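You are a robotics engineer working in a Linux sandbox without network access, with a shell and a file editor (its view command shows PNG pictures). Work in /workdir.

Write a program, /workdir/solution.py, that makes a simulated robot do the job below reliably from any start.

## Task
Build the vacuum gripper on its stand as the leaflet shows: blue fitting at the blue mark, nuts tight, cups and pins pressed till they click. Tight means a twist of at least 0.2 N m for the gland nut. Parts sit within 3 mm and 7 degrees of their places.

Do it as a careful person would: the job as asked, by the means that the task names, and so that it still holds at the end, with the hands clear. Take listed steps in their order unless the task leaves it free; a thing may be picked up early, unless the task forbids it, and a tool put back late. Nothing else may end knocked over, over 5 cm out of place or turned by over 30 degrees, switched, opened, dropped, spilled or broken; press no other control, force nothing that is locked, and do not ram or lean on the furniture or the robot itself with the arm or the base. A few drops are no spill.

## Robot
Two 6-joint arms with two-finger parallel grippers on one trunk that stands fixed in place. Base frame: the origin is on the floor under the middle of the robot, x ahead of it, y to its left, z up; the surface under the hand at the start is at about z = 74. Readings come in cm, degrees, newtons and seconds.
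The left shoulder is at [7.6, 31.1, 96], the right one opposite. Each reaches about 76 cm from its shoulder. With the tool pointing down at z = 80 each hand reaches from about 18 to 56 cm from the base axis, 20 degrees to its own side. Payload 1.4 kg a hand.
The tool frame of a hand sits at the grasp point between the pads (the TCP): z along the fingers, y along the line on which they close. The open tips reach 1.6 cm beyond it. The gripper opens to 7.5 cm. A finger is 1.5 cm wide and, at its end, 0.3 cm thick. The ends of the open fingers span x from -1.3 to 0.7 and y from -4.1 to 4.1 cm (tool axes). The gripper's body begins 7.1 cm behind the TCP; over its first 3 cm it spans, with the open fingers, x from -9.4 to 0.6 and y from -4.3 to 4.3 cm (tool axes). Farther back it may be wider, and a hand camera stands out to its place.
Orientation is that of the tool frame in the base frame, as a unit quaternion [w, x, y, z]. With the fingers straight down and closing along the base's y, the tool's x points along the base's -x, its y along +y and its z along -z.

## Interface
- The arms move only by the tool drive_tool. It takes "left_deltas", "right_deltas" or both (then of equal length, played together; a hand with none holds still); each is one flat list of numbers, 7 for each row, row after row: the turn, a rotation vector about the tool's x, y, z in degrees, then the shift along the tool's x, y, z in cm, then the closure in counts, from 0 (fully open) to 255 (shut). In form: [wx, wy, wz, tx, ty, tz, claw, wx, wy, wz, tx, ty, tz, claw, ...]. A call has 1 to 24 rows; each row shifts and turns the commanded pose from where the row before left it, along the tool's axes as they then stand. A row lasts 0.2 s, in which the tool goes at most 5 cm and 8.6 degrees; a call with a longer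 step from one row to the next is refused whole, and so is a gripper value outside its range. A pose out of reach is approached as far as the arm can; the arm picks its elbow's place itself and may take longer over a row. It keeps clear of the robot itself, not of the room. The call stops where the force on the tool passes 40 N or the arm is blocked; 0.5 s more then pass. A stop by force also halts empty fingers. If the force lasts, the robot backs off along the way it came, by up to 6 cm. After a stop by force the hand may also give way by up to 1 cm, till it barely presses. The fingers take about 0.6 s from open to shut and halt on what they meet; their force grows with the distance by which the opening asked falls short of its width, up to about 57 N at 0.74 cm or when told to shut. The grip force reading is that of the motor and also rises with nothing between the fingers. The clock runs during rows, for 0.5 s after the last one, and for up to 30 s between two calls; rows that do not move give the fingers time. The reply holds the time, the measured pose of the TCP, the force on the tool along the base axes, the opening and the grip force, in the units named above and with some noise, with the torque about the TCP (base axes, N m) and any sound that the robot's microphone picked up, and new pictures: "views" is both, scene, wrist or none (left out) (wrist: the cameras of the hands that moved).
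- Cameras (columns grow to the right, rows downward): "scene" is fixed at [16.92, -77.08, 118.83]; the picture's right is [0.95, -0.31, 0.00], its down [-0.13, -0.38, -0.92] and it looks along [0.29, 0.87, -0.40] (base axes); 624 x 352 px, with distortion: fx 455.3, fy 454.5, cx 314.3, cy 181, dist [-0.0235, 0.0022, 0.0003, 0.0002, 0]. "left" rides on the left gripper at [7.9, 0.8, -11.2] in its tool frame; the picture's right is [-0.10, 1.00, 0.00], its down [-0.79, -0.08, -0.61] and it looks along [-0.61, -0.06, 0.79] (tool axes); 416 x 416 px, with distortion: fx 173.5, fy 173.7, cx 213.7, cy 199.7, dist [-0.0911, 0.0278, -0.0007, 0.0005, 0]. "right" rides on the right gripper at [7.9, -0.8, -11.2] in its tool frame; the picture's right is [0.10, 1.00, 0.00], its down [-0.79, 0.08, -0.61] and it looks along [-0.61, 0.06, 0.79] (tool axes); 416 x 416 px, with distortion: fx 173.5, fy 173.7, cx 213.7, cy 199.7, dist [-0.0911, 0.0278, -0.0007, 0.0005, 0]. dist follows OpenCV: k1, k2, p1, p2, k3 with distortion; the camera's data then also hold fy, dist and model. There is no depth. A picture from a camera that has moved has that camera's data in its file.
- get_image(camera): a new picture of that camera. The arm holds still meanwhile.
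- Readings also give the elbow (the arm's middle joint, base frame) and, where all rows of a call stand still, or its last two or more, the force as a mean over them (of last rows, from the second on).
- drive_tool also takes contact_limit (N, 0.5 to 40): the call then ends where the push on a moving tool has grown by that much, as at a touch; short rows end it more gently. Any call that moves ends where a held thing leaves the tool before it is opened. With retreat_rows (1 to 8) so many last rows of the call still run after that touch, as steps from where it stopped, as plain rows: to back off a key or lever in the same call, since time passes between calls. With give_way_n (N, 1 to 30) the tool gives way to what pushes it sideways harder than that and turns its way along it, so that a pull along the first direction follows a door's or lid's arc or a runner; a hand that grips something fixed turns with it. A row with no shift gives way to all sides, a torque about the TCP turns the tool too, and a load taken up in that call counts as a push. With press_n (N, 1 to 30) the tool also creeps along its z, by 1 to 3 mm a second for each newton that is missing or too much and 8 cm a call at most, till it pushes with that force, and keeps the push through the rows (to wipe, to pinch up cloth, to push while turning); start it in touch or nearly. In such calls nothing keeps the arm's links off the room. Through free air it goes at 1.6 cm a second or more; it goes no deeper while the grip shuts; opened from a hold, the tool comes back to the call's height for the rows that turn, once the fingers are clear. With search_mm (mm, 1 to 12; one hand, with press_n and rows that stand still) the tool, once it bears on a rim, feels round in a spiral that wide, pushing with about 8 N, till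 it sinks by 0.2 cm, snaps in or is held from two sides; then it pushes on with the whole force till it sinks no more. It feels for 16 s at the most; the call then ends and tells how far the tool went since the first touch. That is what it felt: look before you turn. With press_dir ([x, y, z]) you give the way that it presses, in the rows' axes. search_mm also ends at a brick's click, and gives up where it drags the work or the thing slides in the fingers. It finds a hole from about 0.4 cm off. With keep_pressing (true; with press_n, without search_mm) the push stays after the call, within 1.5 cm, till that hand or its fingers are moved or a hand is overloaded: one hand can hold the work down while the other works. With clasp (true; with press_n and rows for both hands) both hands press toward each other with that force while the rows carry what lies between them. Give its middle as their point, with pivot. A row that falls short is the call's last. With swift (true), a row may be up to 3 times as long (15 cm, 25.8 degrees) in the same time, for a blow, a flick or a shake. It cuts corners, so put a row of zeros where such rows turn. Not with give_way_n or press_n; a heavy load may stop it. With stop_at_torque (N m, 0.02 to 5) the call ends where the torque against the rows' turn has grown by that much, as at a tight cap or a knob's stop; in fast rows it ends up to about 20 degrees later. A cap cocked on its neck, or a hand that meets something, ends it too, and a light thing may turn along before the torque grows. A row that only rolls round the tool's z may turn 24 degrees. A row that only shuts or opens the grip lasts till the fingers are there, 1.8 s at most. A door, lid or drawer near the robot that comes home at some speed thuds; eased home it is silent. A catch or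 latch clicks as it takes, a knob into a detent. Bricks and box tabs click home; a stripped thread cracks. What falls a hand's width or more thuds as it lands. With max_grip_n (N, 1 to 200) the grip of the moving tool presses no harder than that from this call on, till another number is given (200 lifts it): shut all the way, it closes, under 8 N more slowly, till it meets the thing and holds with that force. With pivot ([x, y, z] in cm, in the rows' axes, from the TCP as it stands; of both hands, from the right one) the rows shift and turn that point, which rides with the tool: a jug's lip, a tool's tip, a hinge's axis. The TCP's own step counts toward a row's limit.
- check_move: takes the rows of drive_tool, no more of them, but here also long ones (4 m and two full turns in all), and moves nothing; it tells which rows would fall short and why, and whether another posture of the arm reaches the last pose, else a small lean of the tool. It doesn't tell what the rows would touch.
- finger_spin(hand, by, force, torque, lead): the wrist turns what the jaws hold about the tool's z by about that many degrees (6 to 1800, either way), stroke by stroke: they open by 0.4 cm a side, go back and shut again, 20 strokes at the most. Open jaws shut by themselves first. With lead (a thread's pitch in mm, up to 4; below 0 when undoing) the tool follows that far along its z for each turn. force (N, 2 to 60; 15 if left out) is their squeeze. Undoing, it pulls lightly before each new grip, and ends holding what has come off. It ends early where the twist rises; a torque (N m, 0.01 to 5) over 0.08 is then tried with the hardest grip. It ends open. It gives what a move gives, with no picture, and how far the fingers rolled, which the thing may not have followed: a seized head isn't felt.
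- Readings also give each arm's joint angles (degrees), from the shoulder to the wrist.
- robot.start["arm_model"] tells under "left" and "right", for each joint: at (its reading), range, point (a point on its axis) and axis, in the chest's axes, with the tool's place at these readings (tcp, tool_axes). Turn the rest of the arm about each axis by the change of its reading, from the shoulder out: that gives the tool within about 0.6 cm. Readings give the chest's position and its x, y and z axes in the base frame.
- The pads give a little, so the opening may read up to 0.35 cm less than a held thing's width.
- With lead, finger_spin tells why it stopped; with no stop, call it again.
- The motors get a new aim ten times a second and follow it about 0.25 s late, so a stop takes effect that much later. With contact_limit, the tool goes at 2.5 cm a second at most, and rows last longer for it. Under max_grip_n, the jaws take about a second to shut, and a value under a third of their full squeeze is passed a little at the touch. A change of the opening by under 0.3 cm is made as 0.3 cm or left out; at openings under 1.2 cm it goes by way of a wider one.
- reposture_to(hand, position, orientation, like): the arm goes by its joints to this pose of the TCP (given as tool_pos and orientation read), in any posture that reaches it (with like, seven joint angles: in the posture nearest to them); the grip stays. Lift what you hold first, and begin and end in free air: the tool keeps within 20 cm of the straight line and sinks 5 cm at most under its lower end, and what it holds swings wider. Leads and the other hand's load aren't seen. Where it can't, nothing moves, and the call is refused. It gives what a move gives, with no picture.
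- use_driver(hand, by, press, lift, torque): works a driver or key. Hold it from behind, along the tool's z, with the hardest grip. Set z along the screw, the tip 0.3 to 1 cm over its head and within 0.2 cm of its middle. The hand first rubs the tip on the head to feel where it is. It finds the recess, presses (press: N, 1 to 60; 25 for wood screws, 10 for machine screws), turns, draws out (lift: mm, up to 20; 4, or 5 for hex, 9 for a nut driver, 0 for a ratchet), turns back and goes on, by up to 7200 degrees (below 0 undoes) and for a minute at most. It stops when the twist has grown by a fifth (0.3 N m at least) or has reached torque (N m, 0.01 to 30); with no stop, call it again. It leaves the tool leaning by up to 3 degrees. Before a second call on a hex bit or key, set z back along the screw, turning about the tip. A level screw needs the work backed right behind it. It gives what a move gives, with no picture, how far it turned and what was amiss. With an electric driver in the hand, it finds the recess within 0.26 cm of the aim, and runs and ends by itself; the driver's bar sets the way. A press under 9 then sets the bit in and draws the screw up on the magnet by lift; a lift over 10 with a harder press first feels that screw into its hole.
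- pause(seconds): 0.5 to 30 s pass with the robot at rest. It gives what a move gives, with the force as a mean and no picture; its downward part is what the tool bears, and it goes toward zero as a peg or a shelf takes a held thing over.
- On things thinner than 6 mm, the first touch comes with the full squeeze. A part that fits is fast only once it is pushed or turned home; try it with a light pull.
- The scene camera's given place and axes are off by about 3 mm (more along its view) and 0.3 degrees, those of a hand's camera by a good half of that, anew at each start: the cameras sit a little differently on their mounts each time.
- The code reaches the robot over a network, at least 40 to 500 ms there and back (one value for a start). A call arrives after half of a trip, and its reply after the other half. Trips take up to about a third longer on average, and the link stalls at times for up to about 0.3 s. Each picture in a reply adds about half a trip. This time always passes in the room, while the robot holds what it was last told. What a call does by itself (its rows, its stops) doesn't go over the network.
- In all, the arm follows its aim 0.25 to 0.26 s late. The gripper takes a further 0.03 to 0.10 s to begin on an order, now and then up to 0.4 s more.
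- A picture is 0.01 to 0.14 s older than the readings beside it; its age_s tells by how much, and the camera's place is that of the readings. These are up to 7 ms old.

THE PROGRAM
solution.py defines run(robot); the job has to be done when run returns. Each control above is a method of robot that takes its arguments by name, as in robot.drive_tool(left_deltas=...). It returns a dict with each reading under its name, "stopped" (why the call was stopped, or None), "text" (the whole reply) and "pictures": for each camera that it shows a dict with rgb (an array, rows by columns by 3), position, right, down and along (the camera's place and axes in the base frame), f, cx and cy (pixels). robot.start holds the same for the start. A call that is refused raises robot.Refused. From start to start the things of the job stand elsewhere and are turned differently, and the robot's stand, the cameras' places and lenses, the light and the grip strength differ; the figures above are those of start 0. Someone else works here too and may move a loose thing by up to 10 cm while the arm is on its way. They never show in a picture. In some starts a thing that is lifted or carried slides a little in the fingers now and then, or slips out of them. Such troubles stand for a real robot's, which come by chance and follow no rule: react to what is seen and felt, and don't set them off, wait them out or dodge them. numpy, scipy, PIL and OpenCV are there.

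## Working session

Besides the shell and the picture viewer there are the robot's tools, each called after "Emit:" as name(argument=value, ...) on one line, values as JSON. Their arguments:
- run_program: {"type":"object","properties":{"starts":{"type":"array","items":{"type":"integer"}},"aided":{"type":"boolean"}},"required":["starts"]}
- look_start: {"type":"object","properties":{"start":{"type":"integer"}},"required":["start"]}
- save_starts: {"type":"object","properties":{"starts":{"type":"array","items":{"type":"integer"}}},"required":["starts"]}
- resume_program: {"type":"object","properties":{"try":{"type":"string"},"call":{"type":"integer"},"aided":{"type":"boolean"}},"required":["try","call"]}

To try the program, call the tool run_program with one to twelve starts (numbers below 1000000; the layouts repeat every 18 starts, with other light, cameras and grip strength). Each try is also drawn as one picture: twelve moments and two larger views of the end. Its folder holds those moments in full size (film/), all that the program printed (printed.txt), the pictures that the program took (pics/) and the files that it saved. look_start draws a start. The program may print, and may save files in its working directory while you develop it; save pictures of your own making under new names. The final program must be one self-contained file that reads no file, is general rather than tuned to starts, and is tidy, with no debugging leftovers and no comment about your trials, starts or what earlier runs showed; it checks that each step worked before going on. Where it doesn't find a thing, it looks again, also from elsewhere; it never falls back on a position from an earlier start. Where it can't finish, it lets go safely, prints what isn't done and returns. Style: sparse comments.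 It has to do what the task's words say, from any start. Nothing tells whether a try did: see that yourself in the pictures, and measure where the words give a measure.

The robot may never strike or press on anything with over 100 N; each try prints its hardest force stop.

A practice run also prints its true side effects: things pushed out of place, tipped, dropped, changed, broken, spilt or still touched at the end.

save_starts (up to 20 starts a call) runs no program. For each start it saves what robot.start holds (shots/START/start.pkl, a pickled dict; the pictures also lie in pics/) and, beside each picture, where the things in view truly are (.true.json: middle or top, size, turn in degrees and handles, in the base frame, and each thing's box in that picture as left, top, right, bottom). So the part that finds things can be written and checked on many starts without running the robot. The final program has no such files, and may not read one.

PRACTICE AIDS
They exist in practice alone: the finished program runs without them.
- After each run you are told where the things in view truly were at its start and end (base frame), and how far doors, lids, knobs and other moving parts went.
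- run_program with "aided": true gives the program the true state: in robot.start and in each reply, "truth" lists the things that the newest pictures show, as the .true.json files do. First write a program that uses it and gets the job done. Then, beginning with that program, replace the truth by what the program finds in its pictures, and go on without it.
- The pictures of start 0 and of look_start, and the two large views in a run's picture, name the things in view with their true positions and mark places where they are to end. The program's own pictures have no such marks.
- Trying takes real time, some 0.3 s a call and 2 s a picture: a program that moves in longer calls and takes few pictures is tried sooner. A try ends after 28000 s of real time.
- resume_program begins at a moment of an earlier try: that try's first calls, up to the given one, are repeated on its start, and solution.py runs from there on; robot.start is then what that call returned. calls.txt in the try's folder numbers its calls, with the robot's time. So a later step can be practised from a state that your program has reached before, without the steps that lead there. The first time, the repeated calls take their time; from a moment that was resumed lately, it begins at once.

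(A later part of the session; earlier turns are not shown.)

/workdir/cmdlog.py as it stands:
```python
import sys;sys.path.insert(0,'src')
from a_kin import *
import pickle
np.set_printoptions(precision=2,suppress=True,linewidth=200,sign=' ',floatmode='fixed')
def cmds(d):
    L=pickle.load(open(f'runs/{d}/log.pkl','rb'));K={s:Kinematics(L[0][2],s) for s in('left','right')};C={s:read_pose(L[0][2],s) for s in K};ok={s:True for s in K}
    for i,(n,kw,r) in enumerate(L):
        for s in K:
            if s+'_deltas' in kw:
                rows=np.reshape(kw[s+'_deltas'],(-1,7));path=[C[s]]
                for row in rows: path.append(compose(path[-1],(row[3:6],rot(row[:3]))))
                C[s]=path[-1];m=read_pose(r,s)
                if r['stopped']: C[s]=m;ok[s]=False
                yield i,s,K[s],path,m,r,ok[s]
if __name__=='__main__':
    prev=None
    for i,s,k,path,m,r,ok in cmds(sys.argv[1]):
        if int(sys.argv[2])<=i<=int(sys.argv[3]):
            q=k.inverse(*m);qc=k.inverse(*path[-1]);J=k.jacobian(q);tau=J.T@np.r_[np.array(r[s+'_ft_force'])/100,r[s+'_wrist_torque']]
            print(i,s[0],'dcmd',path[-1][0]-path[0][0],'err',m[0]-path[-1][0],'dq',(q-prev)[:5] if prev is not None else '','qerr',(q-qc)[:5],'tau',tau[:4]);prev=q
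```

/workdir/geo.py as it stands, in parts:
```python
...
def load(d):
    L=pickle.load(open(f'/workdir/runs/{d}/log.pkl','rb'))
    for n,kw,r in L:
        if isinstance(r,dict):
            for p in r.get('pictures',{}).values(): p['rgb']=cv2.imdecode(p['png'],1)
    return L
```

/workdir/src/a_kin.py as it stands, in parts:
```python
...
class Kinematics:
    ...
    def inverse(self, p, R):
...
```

View /workdir/v/a.png

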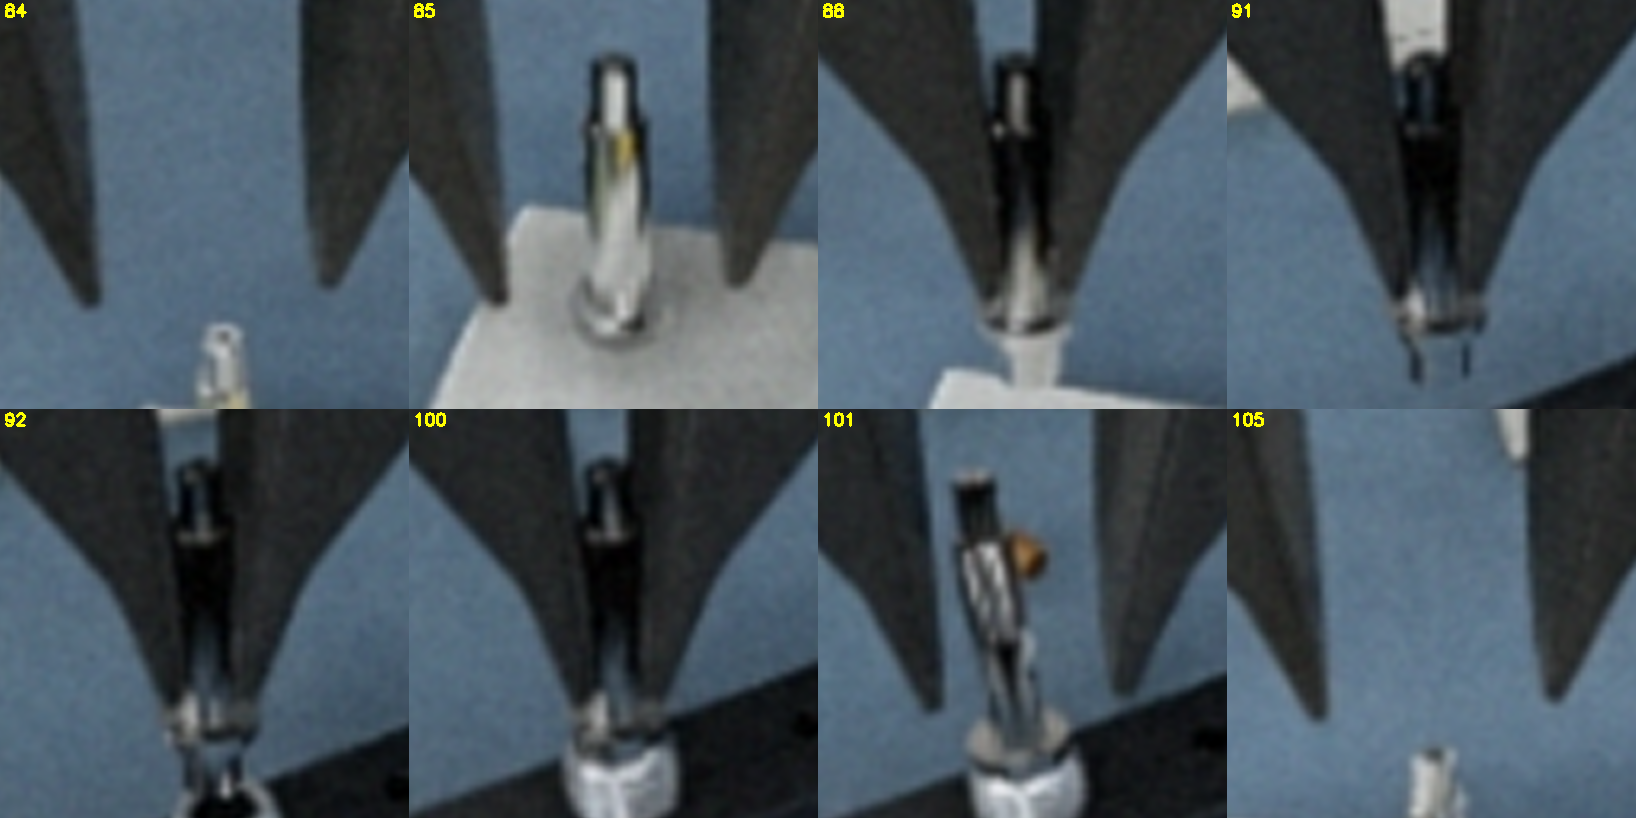

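```bash
cd /workdir && sed -n 196,262p runs/007_start5/o.txt | cut -c1-150; python - <<'E'
import pickle
L=pickle.load(open('runs/007_start5/log.pkl','rb'))
last=None
for i,(n,kw,r) in enumerate(L[:275]):
    o=[(t['name'][:9],t['centre'],t['yaw'],t['tilt']) for t in r.get('truth') or [] if t['centre'][2]>77.9 and t['name'][:5] in('gripp','gland')]
    if o and o!=last: print(i,o);last=o
E
```

```text
129 r 2r [36.78 -18.08 76.69] F[2 2 -0] T-0.01 w4.10/0  
130 r 2r [36.96 -18.01 76.78] F[-2 -1 -1] T0.00 w4.10/0  
131 r 2r [36.98 -17.91 76.79] F[-2 -1 -0] T0.04 w4.10/0  
132 r 2r [36.95 -17.92 76.79] F[4 2 -4] T0.03 w4.10/0  
133 r 2r [36.76 -17.95 76.84] F[5 1 -3] T0.04 w4.10/0  
134 r 2r [36.77 -17.94 76.84] F[-0 -0 -2] T0.05 w4.10/0  
135 r 2r [36.97 -17.85 76.96] F[-3 -2 -0] T0.04 w2.50/58  
    look [.07 -.01 .03] s89/47 b96/54 m15/46 stem[9.29 .12 2.14][1.2 -.8]48/1
137 r 6r nut[20.68 -5.36 1.38][-.1 -.9] F[1 0 -5] T0.04 w2.50/59  
    look [-.02 -.01 -.03] s92/62 b98/60 m29/74 nut[20.69 -5.39 1.35][-.1 -.7]97/40
138 r 4r nut[20.65 -5.63 6.79][-.0 -.9] F[0 -0 -4] T0.05 w2.50/58  
139 r 6r nut[2.97 .09 9.38][-.5 -.5] F[-8 -6 -2] T0.08 w2.50/59  
140 r 2r nut[3.15 -.19 9.18][-.9 .2] F[-1 -0 2] T0.04 w2.50/58  
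    look [-.16 .22 -.03] s93/93 b97/18 m44/111 nut[2.92 -.34 9.13][-1.2 .7]96/41
141 r 6r nut[3.50 -.52 6.97][-1.4 1.1] F[8 6 -1] T-0.02 w2.50/58  
    look [.11 -.08 -.05] s94/102 b97/19 m43/121 nut[3.58 -.41 6.92][-1.5 1.1]97/41
142 r 3r nut[2.85 .43 7.98][-.5 -.2] F[-8 -7 -2] T0.03 w2.50/59  
143 r 3r nut[3.41 -.25 7.11][-1.5 1.1] F[9 7 0] T0.02 w2.50/59  
144 r 3r nut[2.83 .33 7.98][-.5 -.1] F[-7 -7 -2] T0.06 w2.50/58  
145 r 3r nut[3.37 -.35 7.13][-1.4 1.1] F[9 6 -0] T0.05 w2.50/58  
146 r 3r nut[2.79 .34 8.08][-.4 -.1] F[-7 -6 -1] T0.00 w2.50/58  
147 r 3r nut[3.39 -.35 7.00][-1.4 1.1] F[8 7 -1] T0.06 w2.50/58  
148 r 7r contact=6 nut[3.35 -.27 6.39][-1.2 .8] F[2 2 1] T0.03 w2.50/59  
    look [.04 .00 .06] s95/105 b96/18 m42/125 nut[3.35 -.22 6.45][-1.2 .7]97/40
149 r 7r contact=6 nut[3.25 -.08 6.22][-.9 .3] F[-1 -1 2] T0.01 w2.50/58 STOP7
    look [.01 .00 -.01] s94/106 b97/17 m41/126 nut[3.24 -.07 6.21][-.9 .3]98/41
150 r 15r stop_at=0.4 nut[2.79 -.10 6.32][2.2 .4] F[-8 -8 -2] T0.04 w2.50/59  
    look [-.02 .01 .00] s97/93 b95/41 m43/139 nut[2.79 -.12 6.33][2.0 .4]97/41
151 r 2r [42.37 -.00 85.32] F[1 0 1] T0.00 w3.52/0  
152 r 16r [42.83 -.41 85.41] F[-5 -3 -0] T-0.04 w3.52/0  {'heard': 'thud, thud'}
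    look [.05 .04 .07] s93/113 r67/18 m39/60 nut[2.79 -.12 6.33][2.0 .4]0/53
153 r 2r [42.48 -.48 85.10] F[3 2 1] T-0.06 w3.52/0  
154 r 2r [42.42 -.48 85.11] F[-5 -3 0] T-0.07 w0.38/59  
155 r 15r stop_at=0.4 nut[3.16 -.13 6.38][2.9 -3.1] F[-8 -9 -1] T0.09 w0.38/58  
    look [-.04 -.02 -.02] s78/95 b95/43 m7/140 nut[3.19 -.17 6.36][2.8 -3.0]0/37
156 r 2r [42.27 .13 85.24] F[-8 -7 -0] T0.02 w3.49/0  
157 r 16r [42.43 -.62 84.78] F[8 7 -0] T-0.05 w3.49/0  
    look [-.00 .02 .01] s92/130 m9/58 nut[3.19 -.17 6.36][2.8 -3.1]0/60
158 r 2r [42.67 -.54 85.36] F[-2 -1 -2] T0.02 w3.49/0  
159 r 2r [42.64 -.48 85.64] F[2 3 0] T-0.02 w0.00/45  
160 r 15r stop_at=0.4 nut[2.75 .12 6.52][1.0 -5.8] F[-8 -6 -2] T0.05 w0.00/45  
161 r 2r [42.67 .09 85.77] F[1 0 1] T0.05 w3.49/0  
162 r 16r [42.55 -.30 85.72] F[-4 -2 -1] T-0.07 w3.49/0  
    look [.03 .01 .05] s92/115 r79/16 m7/61 nut[2.75 .12 6.53][1.0 -5.8]3/62
163 r 2r [42.63 -.27 85.62] F[-9 -6 -0] T-0.03 w3.49/0  
164 r 2r [42.71 -.24 85.63] F[-8 -5 -1] T-0.04 w0.00/44  
165 r 15r stop_at=0.4 nut[3.05 .39 6.48][-2.0 -4.2] F[-3 -2 0] T0.01 w0.00/45  
166 r 2r [42.83 .01 85.56] F[-6 -6 -0] T0.06 w3.49/0  
167 r 16r [42.75 -.42 85.13] F[8 6 -1] T-0.09 w3.49/0  
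    look [-.01 .02 -.02] s93/120 r79/15 m7/58 nut[3.04 .39 6.48][-2.0 -4.2]0/61
168 r 2r [42.75 -.37 85.43] F[8 8 0] T-0.03 w3.49/0  
169 r 2r [42.71 -.32 85.61] F[3 2 -0] T-0.09 w0.00/45  
170 r 15r stop_at=0.4 nut[3.26 .48 6.72][-.8 -1.7] F[-7 -7 -0] T0.02 w0.00/46  
171 r 2r [42.99 .06 85.81] F[-5 -5 -0] T0.04 w3.49/0  
172 r 16r [42.86 -.22 85.67] F[-6 -4 -2] T-0.02 w3.49/0  
    look [.01 -.01 .01] s93/116 r74/15 m8/62 nut[3.26 .48 6.72][-.8 -1.7]0/49
173 r 2r [42.66 -.77 85.40] F[8 7 0] T-0.02 w3.49/0  
174 r 2r [42.65 -.73 85.48] F[7 5 0] T0.00 w0.00/45  
175 r 15r stop_at=0.4 nut[3.30 .26 7.04][2.2 -2.3] F[-6 -5 -1] T0.02 w0.00/45  
176 r 2r [42.62 .20 85.85] F[-7 -6 -1] T0.05 w3.49/0  
177 r 16r [42.45 -.38 85.73] F[1 1 2] T-0.02 w3.49/0  
    look [.02 .04 .08] s92/122 r87/15 m9/65 nut[3.30 .25 7.05][2.2 -2.3]0/48
178 r 2r [42.55 -.87 85.65] F[7 7 0] T-0.06 w3.49/0  
179 r 2r [42.56 -.85 85.66] F[3 3 -1] T0.00 w0.00/45  
180 r 15r stop_at=0.4 nut[3.20 .26 7.52][2.0 -5.7] F[-8 -7 -1] T0.01 w0.00/45  
181 r 2r [42.53 .14 86.03] F[-8 -7 -1] T0.04 w3.49/0  
182 r 16r [42.60 -.41 85.99] F[-8 -6 -1] T-0.04 w3.49/0  
24 [('gripper m', [25.3, 4.3, 78.6], -60.0, 1)]
25 [('gripper m', [25.6, 4.0, 85.3], -60.0, 1)]
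26 [('gripper m', [41.2, 2.4, 85.7], -87.0, 2), ('gripper l', [70.2, 8.4, 87.3], -91.0, 0)]
27 [('gripper m', [40.5, 3.2, 81.2], -91.0, 1), ('gripper l', [70.2, 8.4, 87.3], -91.0, 0)]
28 [('gripper m', [40.9, 2.7, 79.1], -91.0, 1)]
29 [('gripper m', [41.0, 2.6, 79.1], -91.0, 1)]
30 [('gripper m', [41.1, 2.4, 79.2], -91.0, 2)]
31 [('gripper m', [40.9, 2.6, 79.1], -91.0, 1)]
33 [('gripper m', [41.1, 2.5, 79.2], -91.0, 2)]
34 [('gripper m', [41.0, 2.5, 79.2], -91.0, 2)]
35 [('gripper m', [40.8, 2.6, 78.9], -91.0, 1)]
36 [('gripper m', [41.1, 2.5, 78.7], -90.0, 16)]
37 [('gripper m', [41.1, 2.5, 78.7], -90.0, 16), ('gripper l', [70.2, 8.4, 87.3], -91.0, 0)]
40 [('gripper m', [41.1, 2.5, 78.7], -90.0, 16)]
73 [('gripper m', [41.1, 2.5, 78.7], -90.0, 15)]
74 [('gripper m', [41.1, 2.5, 78.7], -90.0, 16)]
100 [('gripper m', [41.1, 2.5, 78.7], -90.0, 15)]
101 [('gripper m', [41.1, 2.5, 78.7], -90.0, 16)]
120 [('gripper m', [41.1, 2.5, 78.7], -90.0, 15)]
121 [('gripper m', [41.1, 2.5, 78.7], -90.0, 16)]
137 [('gripper m', [41.1, 2.5, 78.7], -90.0, 16), ('gland nut', [36.9, -18.2, 79.2], -76.0, 0)]
138 [('gripper m', [41.1, 2.5, 78.7], -90.0, 16), ('gland nut', [36.9, -18.1, 84.6], -76.0, 0)]
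139 [('gripper m', [41.1, 2.5, 78.7], -90.0, 16), ('gland nut', [42.4, -0.2, 87.0], -65.0, 0)]
140 [('gripper m', [41.1, 2.5, 78.7], -90.0, 16), ('gland nut', [42.2, -0.4, 86.8], -66.0, 1)]
141 [('gripper m', [41.1, 2.5, 78.7], -90.0, 16), ('gland nut', [42.0, -1.1, 84.6], -66.0, 2)]
142 [('gripper m', [41.1, 2.5, 78.7], -90.0, 16), ('gland nut', [42.9, -0.4, 85.7], -66.0, 0)]
143 [('gripper m', [41.1, 2.5, 78.7], -90.0, 16), ('gland nut', [42.2, -1.0, 84.8], -66.0, 2)]
144 [('gripper m', [41.1, 2.5, 78.7], -90.0, 16), ('gland nut', [42.8, -0.4, 85.7], -66.0, 0)]
145 [('gripper m', [41.1, 2.5, 78.7], -90.0, 16), ('gland nut', [42.1, -0.9, 84.8], -66.0, 2)]
146 [('gripper m', [41.1, 2.5, 78.7], -90.0, 16), ('gland nut', [42.8, -0.4, 85.8], -66.0, 0)]
147 [('gripper m', [41.1, 2.5, 78.7], -90.0, 16), ('gland nut', [42.1, -1.0, 84.7], -66.0, 2)]
148 [('gripper m', [41.1, 2.5, 78.7], -90.0, 15), ('gland nut', [42.2, -0.9, 84.2], -66.0, 1)]
149 [('gripper m', [41.1, 2.5, 78.7], -90.0, 16), ('gland nut', [42.3, -0.8, 83.9], -66.0, 1)]
150 [('gripper m', [41.1, 2.5, 78.7], -90.0, 15), ('gland nut', [42.3, -0.3, 84.0], -106.0, 1)]
151 [('gripper m', [41.2, 2.5, 78.7], -90.0, 15)]
154 [('gripper m', [41.0, 2.5, 78.1], -90.0, 0)]
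```

```bash
cd /workdir && export OMP_NUM_THREADS=1 && cat > t3.py <<'E'
from cmdlog import *
prev={}
for i,s,k,path,m,r,ok in cmds(sys.argv[1]):
    q=k.inverse(*m);qc=k.inverse(*path[-1]);q0=k.inverse(*path[0])
    if s in prev and int(sys.argv[2])<=i<=int(sys.argv[3]): print(i,s[0],len(path)-1,'dqc',(qc-q0)[:5],'dq',(q-prev[s])[:5],'qerr',(q-qc)[:5],'err',m[0]-path[-1][0],np.array(r[s+'_ft_force']).round(0).astype(int),r['clock'])
    prev[s]=q
E
python t3.py 007_start5 124 148
```

```text
124 l 2 dqc [-0.32  0.05  1.81 -1.68 -0.90] dq [-0.60 -0.02  1.80 -0.66 -0.92] qerr [-0.09 -0.16 -0.70  1.68  0.91] err [-0.51 -0.01  0.38] [ 4  1  3] 231.6
125 r 2 dqc [ 0.00  0.00  0.00  0.00  0.00] dq [-0.03  0.01 -0.14 -0.08 -0.11] qerr [-0.25 -0.12  0.08  0.48  0.21] err [-0.30 -0.01  0.02] [ 0  0 -1] 233.0
126 r 10 dqc [ 50.26  22.67   4.01 -32.07   6.34] dq [ 50.71  22.73   3.56 -30.82   5.35] qerr [ 0.20 -0.05 -0.37  1.73 -0.77] err [-0.58  0.12  0.15] [-3 -1  1] 235.7
127 r 6 dqc [ -0.31   6.45   5.50 -12.80   0.68] dq [ -0.47   6.20   5.99 -13.44   0.73] qerr [ 0.03 -0.31  0.13  1.10 -0.73] err [-0.53  0.07  0.09] [-1  0  2] 237.7
128 r 6 dqc [-0.20  6.45  1.95 -8.01  0.05] dq [-0.32  6.26  2.27 -8.49  0.19] qerr [-0.09 -0.50  0.45  0.62 -0.59] err [-0.45  0.01  0.11] [ 0  0  3] 239.8
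129 r 2 dqc [ 0.15 -0.19  0.33 -0.13  0.04] dq [ 0.15 -0.02  0.45 -0.18  0.08] qerr [-0.09 -0.33  0.57  0.57 -0.55] err [-0.57 -0.05 -0.02] [ 2  2  0] 241.3
130 r 2 dqc [ 0.17 -0.03 -0.42  0.45  0.04] dq [ 0.15 -0.14 -0.13 -0.21  0.02] qerr [-0.11 -0.44  0.86 -0.09 -0.58] err [-0.47 -0.03 -0.04] [-2 -1 -1] 242.4
131 r 2 dqc [ 0.16 -0.18  0.15  0.04  0.04] dq [ 0.16  0.02 -0.05 -0.07  0.05] qerr [-0.10 -0.25  0.66 -0.19 -0.57] err [-0.34  0.01 -0.08] [-2 -1  0] 243.6
132 r 2 dqc [ 0.02 -0.25  0.32 -0.06  0.00] dq [-0.02  0.02 -0.00  0.10 -0.03] qerr [-0.13  0.02  0.34 -0.04 -0.60] err [-0.27  0.02 -0.13] [ 4  2 -4] 244.8
133 r 2 dqc [ 0.01 -0.21  0.22 -0.01  0.00] dq [ 0.10 -0.44  0.45 -0.01  0.01] qerr [-0.05 -0.21  0.57 -0.04 -0.60] err [-0.37  0.03 -0.08] [ 5  1 -3] 245.9
134 r 2 dqc [-0.06  0.18 -0.26  0.08 -0.02] dq [ 0.01  0.04 -0.03 -0.01  0.00] qerr [ 0.02 -0.35  0.80 -0.12 -0.58] err [-0.47  0.03 -0.07] [ 0  0 -2] 247.0
135 r 2 dqc [ 0.00  0.00  0.00  0.00  0.00] dq [ 0.03  0.09 -0.50  0.31  0.02] qerr [ 0.04 -0.26  0.30  0.19 -0.56] err [-0.27  0.11  0.04] [-4 -3  0] 248.4
137 r 6 dqc [ 0.04 -6.10 -2.55  8.66  0.01] dq [-0.10 -5.44 -2.65  8.09 -0.01] qerr [-0.09  0.40  0.20 -0.38 -0.57] err [-0.12  0.09 -0.29] [ 1  0 -5] 250.8
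138 r 4 dqc [ 0.05 -6.35 -5.56 11.91  0.01] dq [ 0.07 -6.69 -5.28 11.73 -0.06] qerr [-0.08  0.05  0.47 -0.56 -0.64] err [-0.11  0.12 -0.22] [ 0  0 -4] 252.7
139 r 6 dqc [ 17.52  29.61 -50.75  22.52   1.53] dq [ 17.57  29.37 -51.19  22.62   1.58] qerr [-0.02 -0.19  0.03 -0.47 -0.60] err [ 0.07  0.25  0.14] [-8 -6 -2] 254.8
140 r 2 dqc [ 0.01 -0.03  0.64 -0.10 -0.00] dq [-0.06  0.15  0.09  0.58 -0.16] qerr [-0.10 -0.00 -0.51  0.21 -0.75] err [ 0.03  0.19  0.22] [-1  0  2] 255.9
141 r 6 dqc [-0.56 -0.70  4.87 -5.47 -0.59] dq [-0.52 -0.26  5.22 -4.62 -0.09] qerr [-0.06  0.43 -0.16  1.07 -0.26] err [-0.38 -0.24 -0.28] [ 8  6 -1] 258.1
142 r 3 dqc [ 0.15  1.45 -3.97  2.53  0.04] dq [ 0.19  0.80 -3.41  1.12  0.12] qerr [-0.02 -0.21  0.40 -0.34 -0.17] err [-0.04  0.03 -0.01] [-8 -7 -2] 259.7
143 r 3 dqc [ 0.12 -1.17  3.00 -1.81  0.03] dq [ 0.10 -0.35  2.17 -0.42 -0.04] qerr [-0.04  0.61 -0.43  1.05 -0.24] err [-0.29 -0.18 -0.30] [ 9  7  0] 261.0
144 r 3 dqc [ 0.11  0.91 -2.59  1.69  0.03] dq [ 0.07  0.25 -2.08  0.49 -0.09] qerr [-0.08 -0.04  0.09 -0.15 -0.35] err [-0.00  0.05 -0.00] [-7 -7 -2] 262.3
145 r 3 dqc [ 0.02 -0.99  2.70 -1.71  0.01] dq [ 0.04 -0.40  2.29 -0.54  0.12] qerr [-0.07  0.54 -0.33  1.02 -0.24] err [-0.30 -0.20 -0.29] [ 9  6  0] 263.6
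146 r 3 dqc [ 0.00  1.07 -2.82  1.75 -0.00] dq [-0.05  0.34 -2.35  0.57 -0.06] qerr [-0.12 -0.19  0.14 -0.16 -0.30] err [ 0.03  0.02  0.09] [-7 -6 -1] 265.0
147 r 3 dqc [-0.00 -1.05  3.04 -1.98 -0.00] dq [ 0.02 -0.31  2.61 -0.85  0.06] qerr [-0.10  0.54 -0.29  0.97 -0.24] err [-0.28 -0.23 -0.31] [ 8  7 -1] 266.3
148 r 7 dqc [ 0.00  0.53  1.39 -1.92  0.00] dq [ 0.04  0.04  1.39 -1.79  0.06] qerr [-0.06  0.05 -0.28  1.11 -0.19] err [-0.27 -0.20  0.07] [ 2  2  1] 268.5
```

```bash
cd /workdir && export OMP_NUM_THREADS=1 && cat > t4.py <<'E'
from cmdlog import *
import os
for d in sys.argv[1:]:
  D={'left':[],'right':[]};prev={};lash={s:np.zeros(6) for s in D};stop={s:False for s in D}
  try:
   for i,s,k,path,m,r,ok in cmds(d):
    q=k.inverse(*m);qc=k.inverse(*path[-1]);q0=k.inverse(*path[0])
    if q is None or qc is None or q0 is None: prev.pop(s,None);continue
    if s in prev:
        dq=q-prev[s];new=np.clip(lash[s]+dq/.15,-1,1)
        if not r['stopped'] and not stop[s] and abs(r[s+'_ft_force'][2])<7: D[s].append((qc-q0-dq,new-lash[s],np.linalg.norm(path[-1][0]-path[0][0])))
        lash[s]=new
    prev[s]=q;stop[s]=r['stopped']
  except Exception as e: print(d,e);continue
  for s in D:
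    if len(D[s])<3: continue
    y,x,L=map(np.array,zip(*D[s]));w=1/(1+(L/8)**2)[:,None]
    dd=(w*x*y).sum(0)/((w*x*x).sum(0)+1e-6);print(d,s[0],len(y),'d',dd,'res',np.sqrt((w*(y-x*dd)**2).sum(0)/w.sum()),'raw',np.sqrt((w*y**2).sum(0)/w.sum()))
E
python t4.py 003_start0 004_start0 004_start5 004_start7 005_start0 007_start5 008_start5 006_start19 006_start20 006_start21 006_start22 006_start27
```

```text
003_start0 2
004_start0 'left_orientation'
004_start5 'left_orientation'
004_start7 'left_orientation'
005_start0 'left_orientation'
007_start5 l 95 d [-0.01  0.18  0.09  0.40  0.26  0.08] res [ 0.13  0.23  0.38  0.49  0.25  0.32] raw [ 0.13  0.27  0.39  0.60  0.29  0.33]
007_start5 r 337 d [ 0.01  0.08 -0.06  0.25  0.23  0.68] res [ 0.09  0.33  0.44  0.68  0.35  0.62] raw [ 0.09  0.34  0.44  0.75  0.43  0.96]
008_start5 l 38 d [-0.16 -0.12 -0.17 -0.11 -0.06 -0.22] res [ 0.02  0.12  0.18  0.32  0.20  0.08] raw [ 0.12  0.13  0.22  0.33  0.20  0.13]
008_start5 r 38 d [-0.17 -0.15 -0.17 -0.18  0.02 -0.15] res [ 0.02  0.12  0.16  0.31  0.19  0.01] raw [ 0.08  0.14  0.26  0.32  0.19  0.07]
006_start19 l 5 d [ 0.05 -0.00  0.02  0.22  0.58  0.79] res [ 0.30  0.13  0.28  0.47  0.33  0.62] raw [ 0.31  0.13  0.28  0.53  0.61  0.93]
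006_start19 r 4 d [ 0.05  0.39  0.22  0.37  0.55  0.94] res [ 0.18  0.18  0.06  0.24  0.32  0.51] raw [ 0.20  0.41  0.22  0.52  0.61  1.03]
006_start20 l 5 d [ 0.02  0.14  0.05  0.27  0.60  0.79] res [ 0.07  0.15  0.13  0.50  0.37  0.58] raw [ 0.08  0.20  0.14  0.59  0.64  0.91]
006_start20 r 4 d [-0.02  0.19  0.11  0.39  0.40  1.07] res [ 0.12  0.19  0.32  0.34  0.45  0.87] raw [ 0.12  0.26  0.33  0.59  0.59  1.34]
006_start21 l 5 d [-0.12  0.36  0.45  0.33  0.69  0.13] res [ 0.12  0.10  0.26  0.69  0.43  0.48] raw [ 0.20  0.34  0.47  0.79  0.75  0.50]
006_start21 r 4 d [-0.02  0.27  0.24  0.40  0.49  0.09] res [ 0.06  0.26  0.48  0.53  0.28  0.51] raw [ 0.07  0.37  0.54  0.73  0.55  0.52]
006_start22 l 5 d [ 0.06  0.39  0.42  0.27  0.68  0.83] res [ 0.10  0.39  0.54  0.48  0.33  0.69] raw [ 0.13  0.52  0.66  0.57  0.68  1.00]
006_start22 r 4 d [-0.06  0.23  0.07  0.34  0.72  0.90] res [ 0.09  0.39  0.53  0.46  0.34  0.49] raw [ 0.12  0.44  0.53  0.62  0.77  0.98]
006_start27 l 5 d [-0.21  0.42  0.69  0.25  0.71  0.73] res [ 0.11  0.61  1.00  0.86  0.20  0.61] raw [ 0.29  0.72  1.17  0.90  0.66  0.89]
006_start27 r 4 d [-0.01  0.43  0.38  0.39  0.52  0.72] res [ 0.17  0.16  0.17  0.36  0.35  0.30] raw [ 0.18  0.44  0.40  0.60  0.61  0.75]
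```

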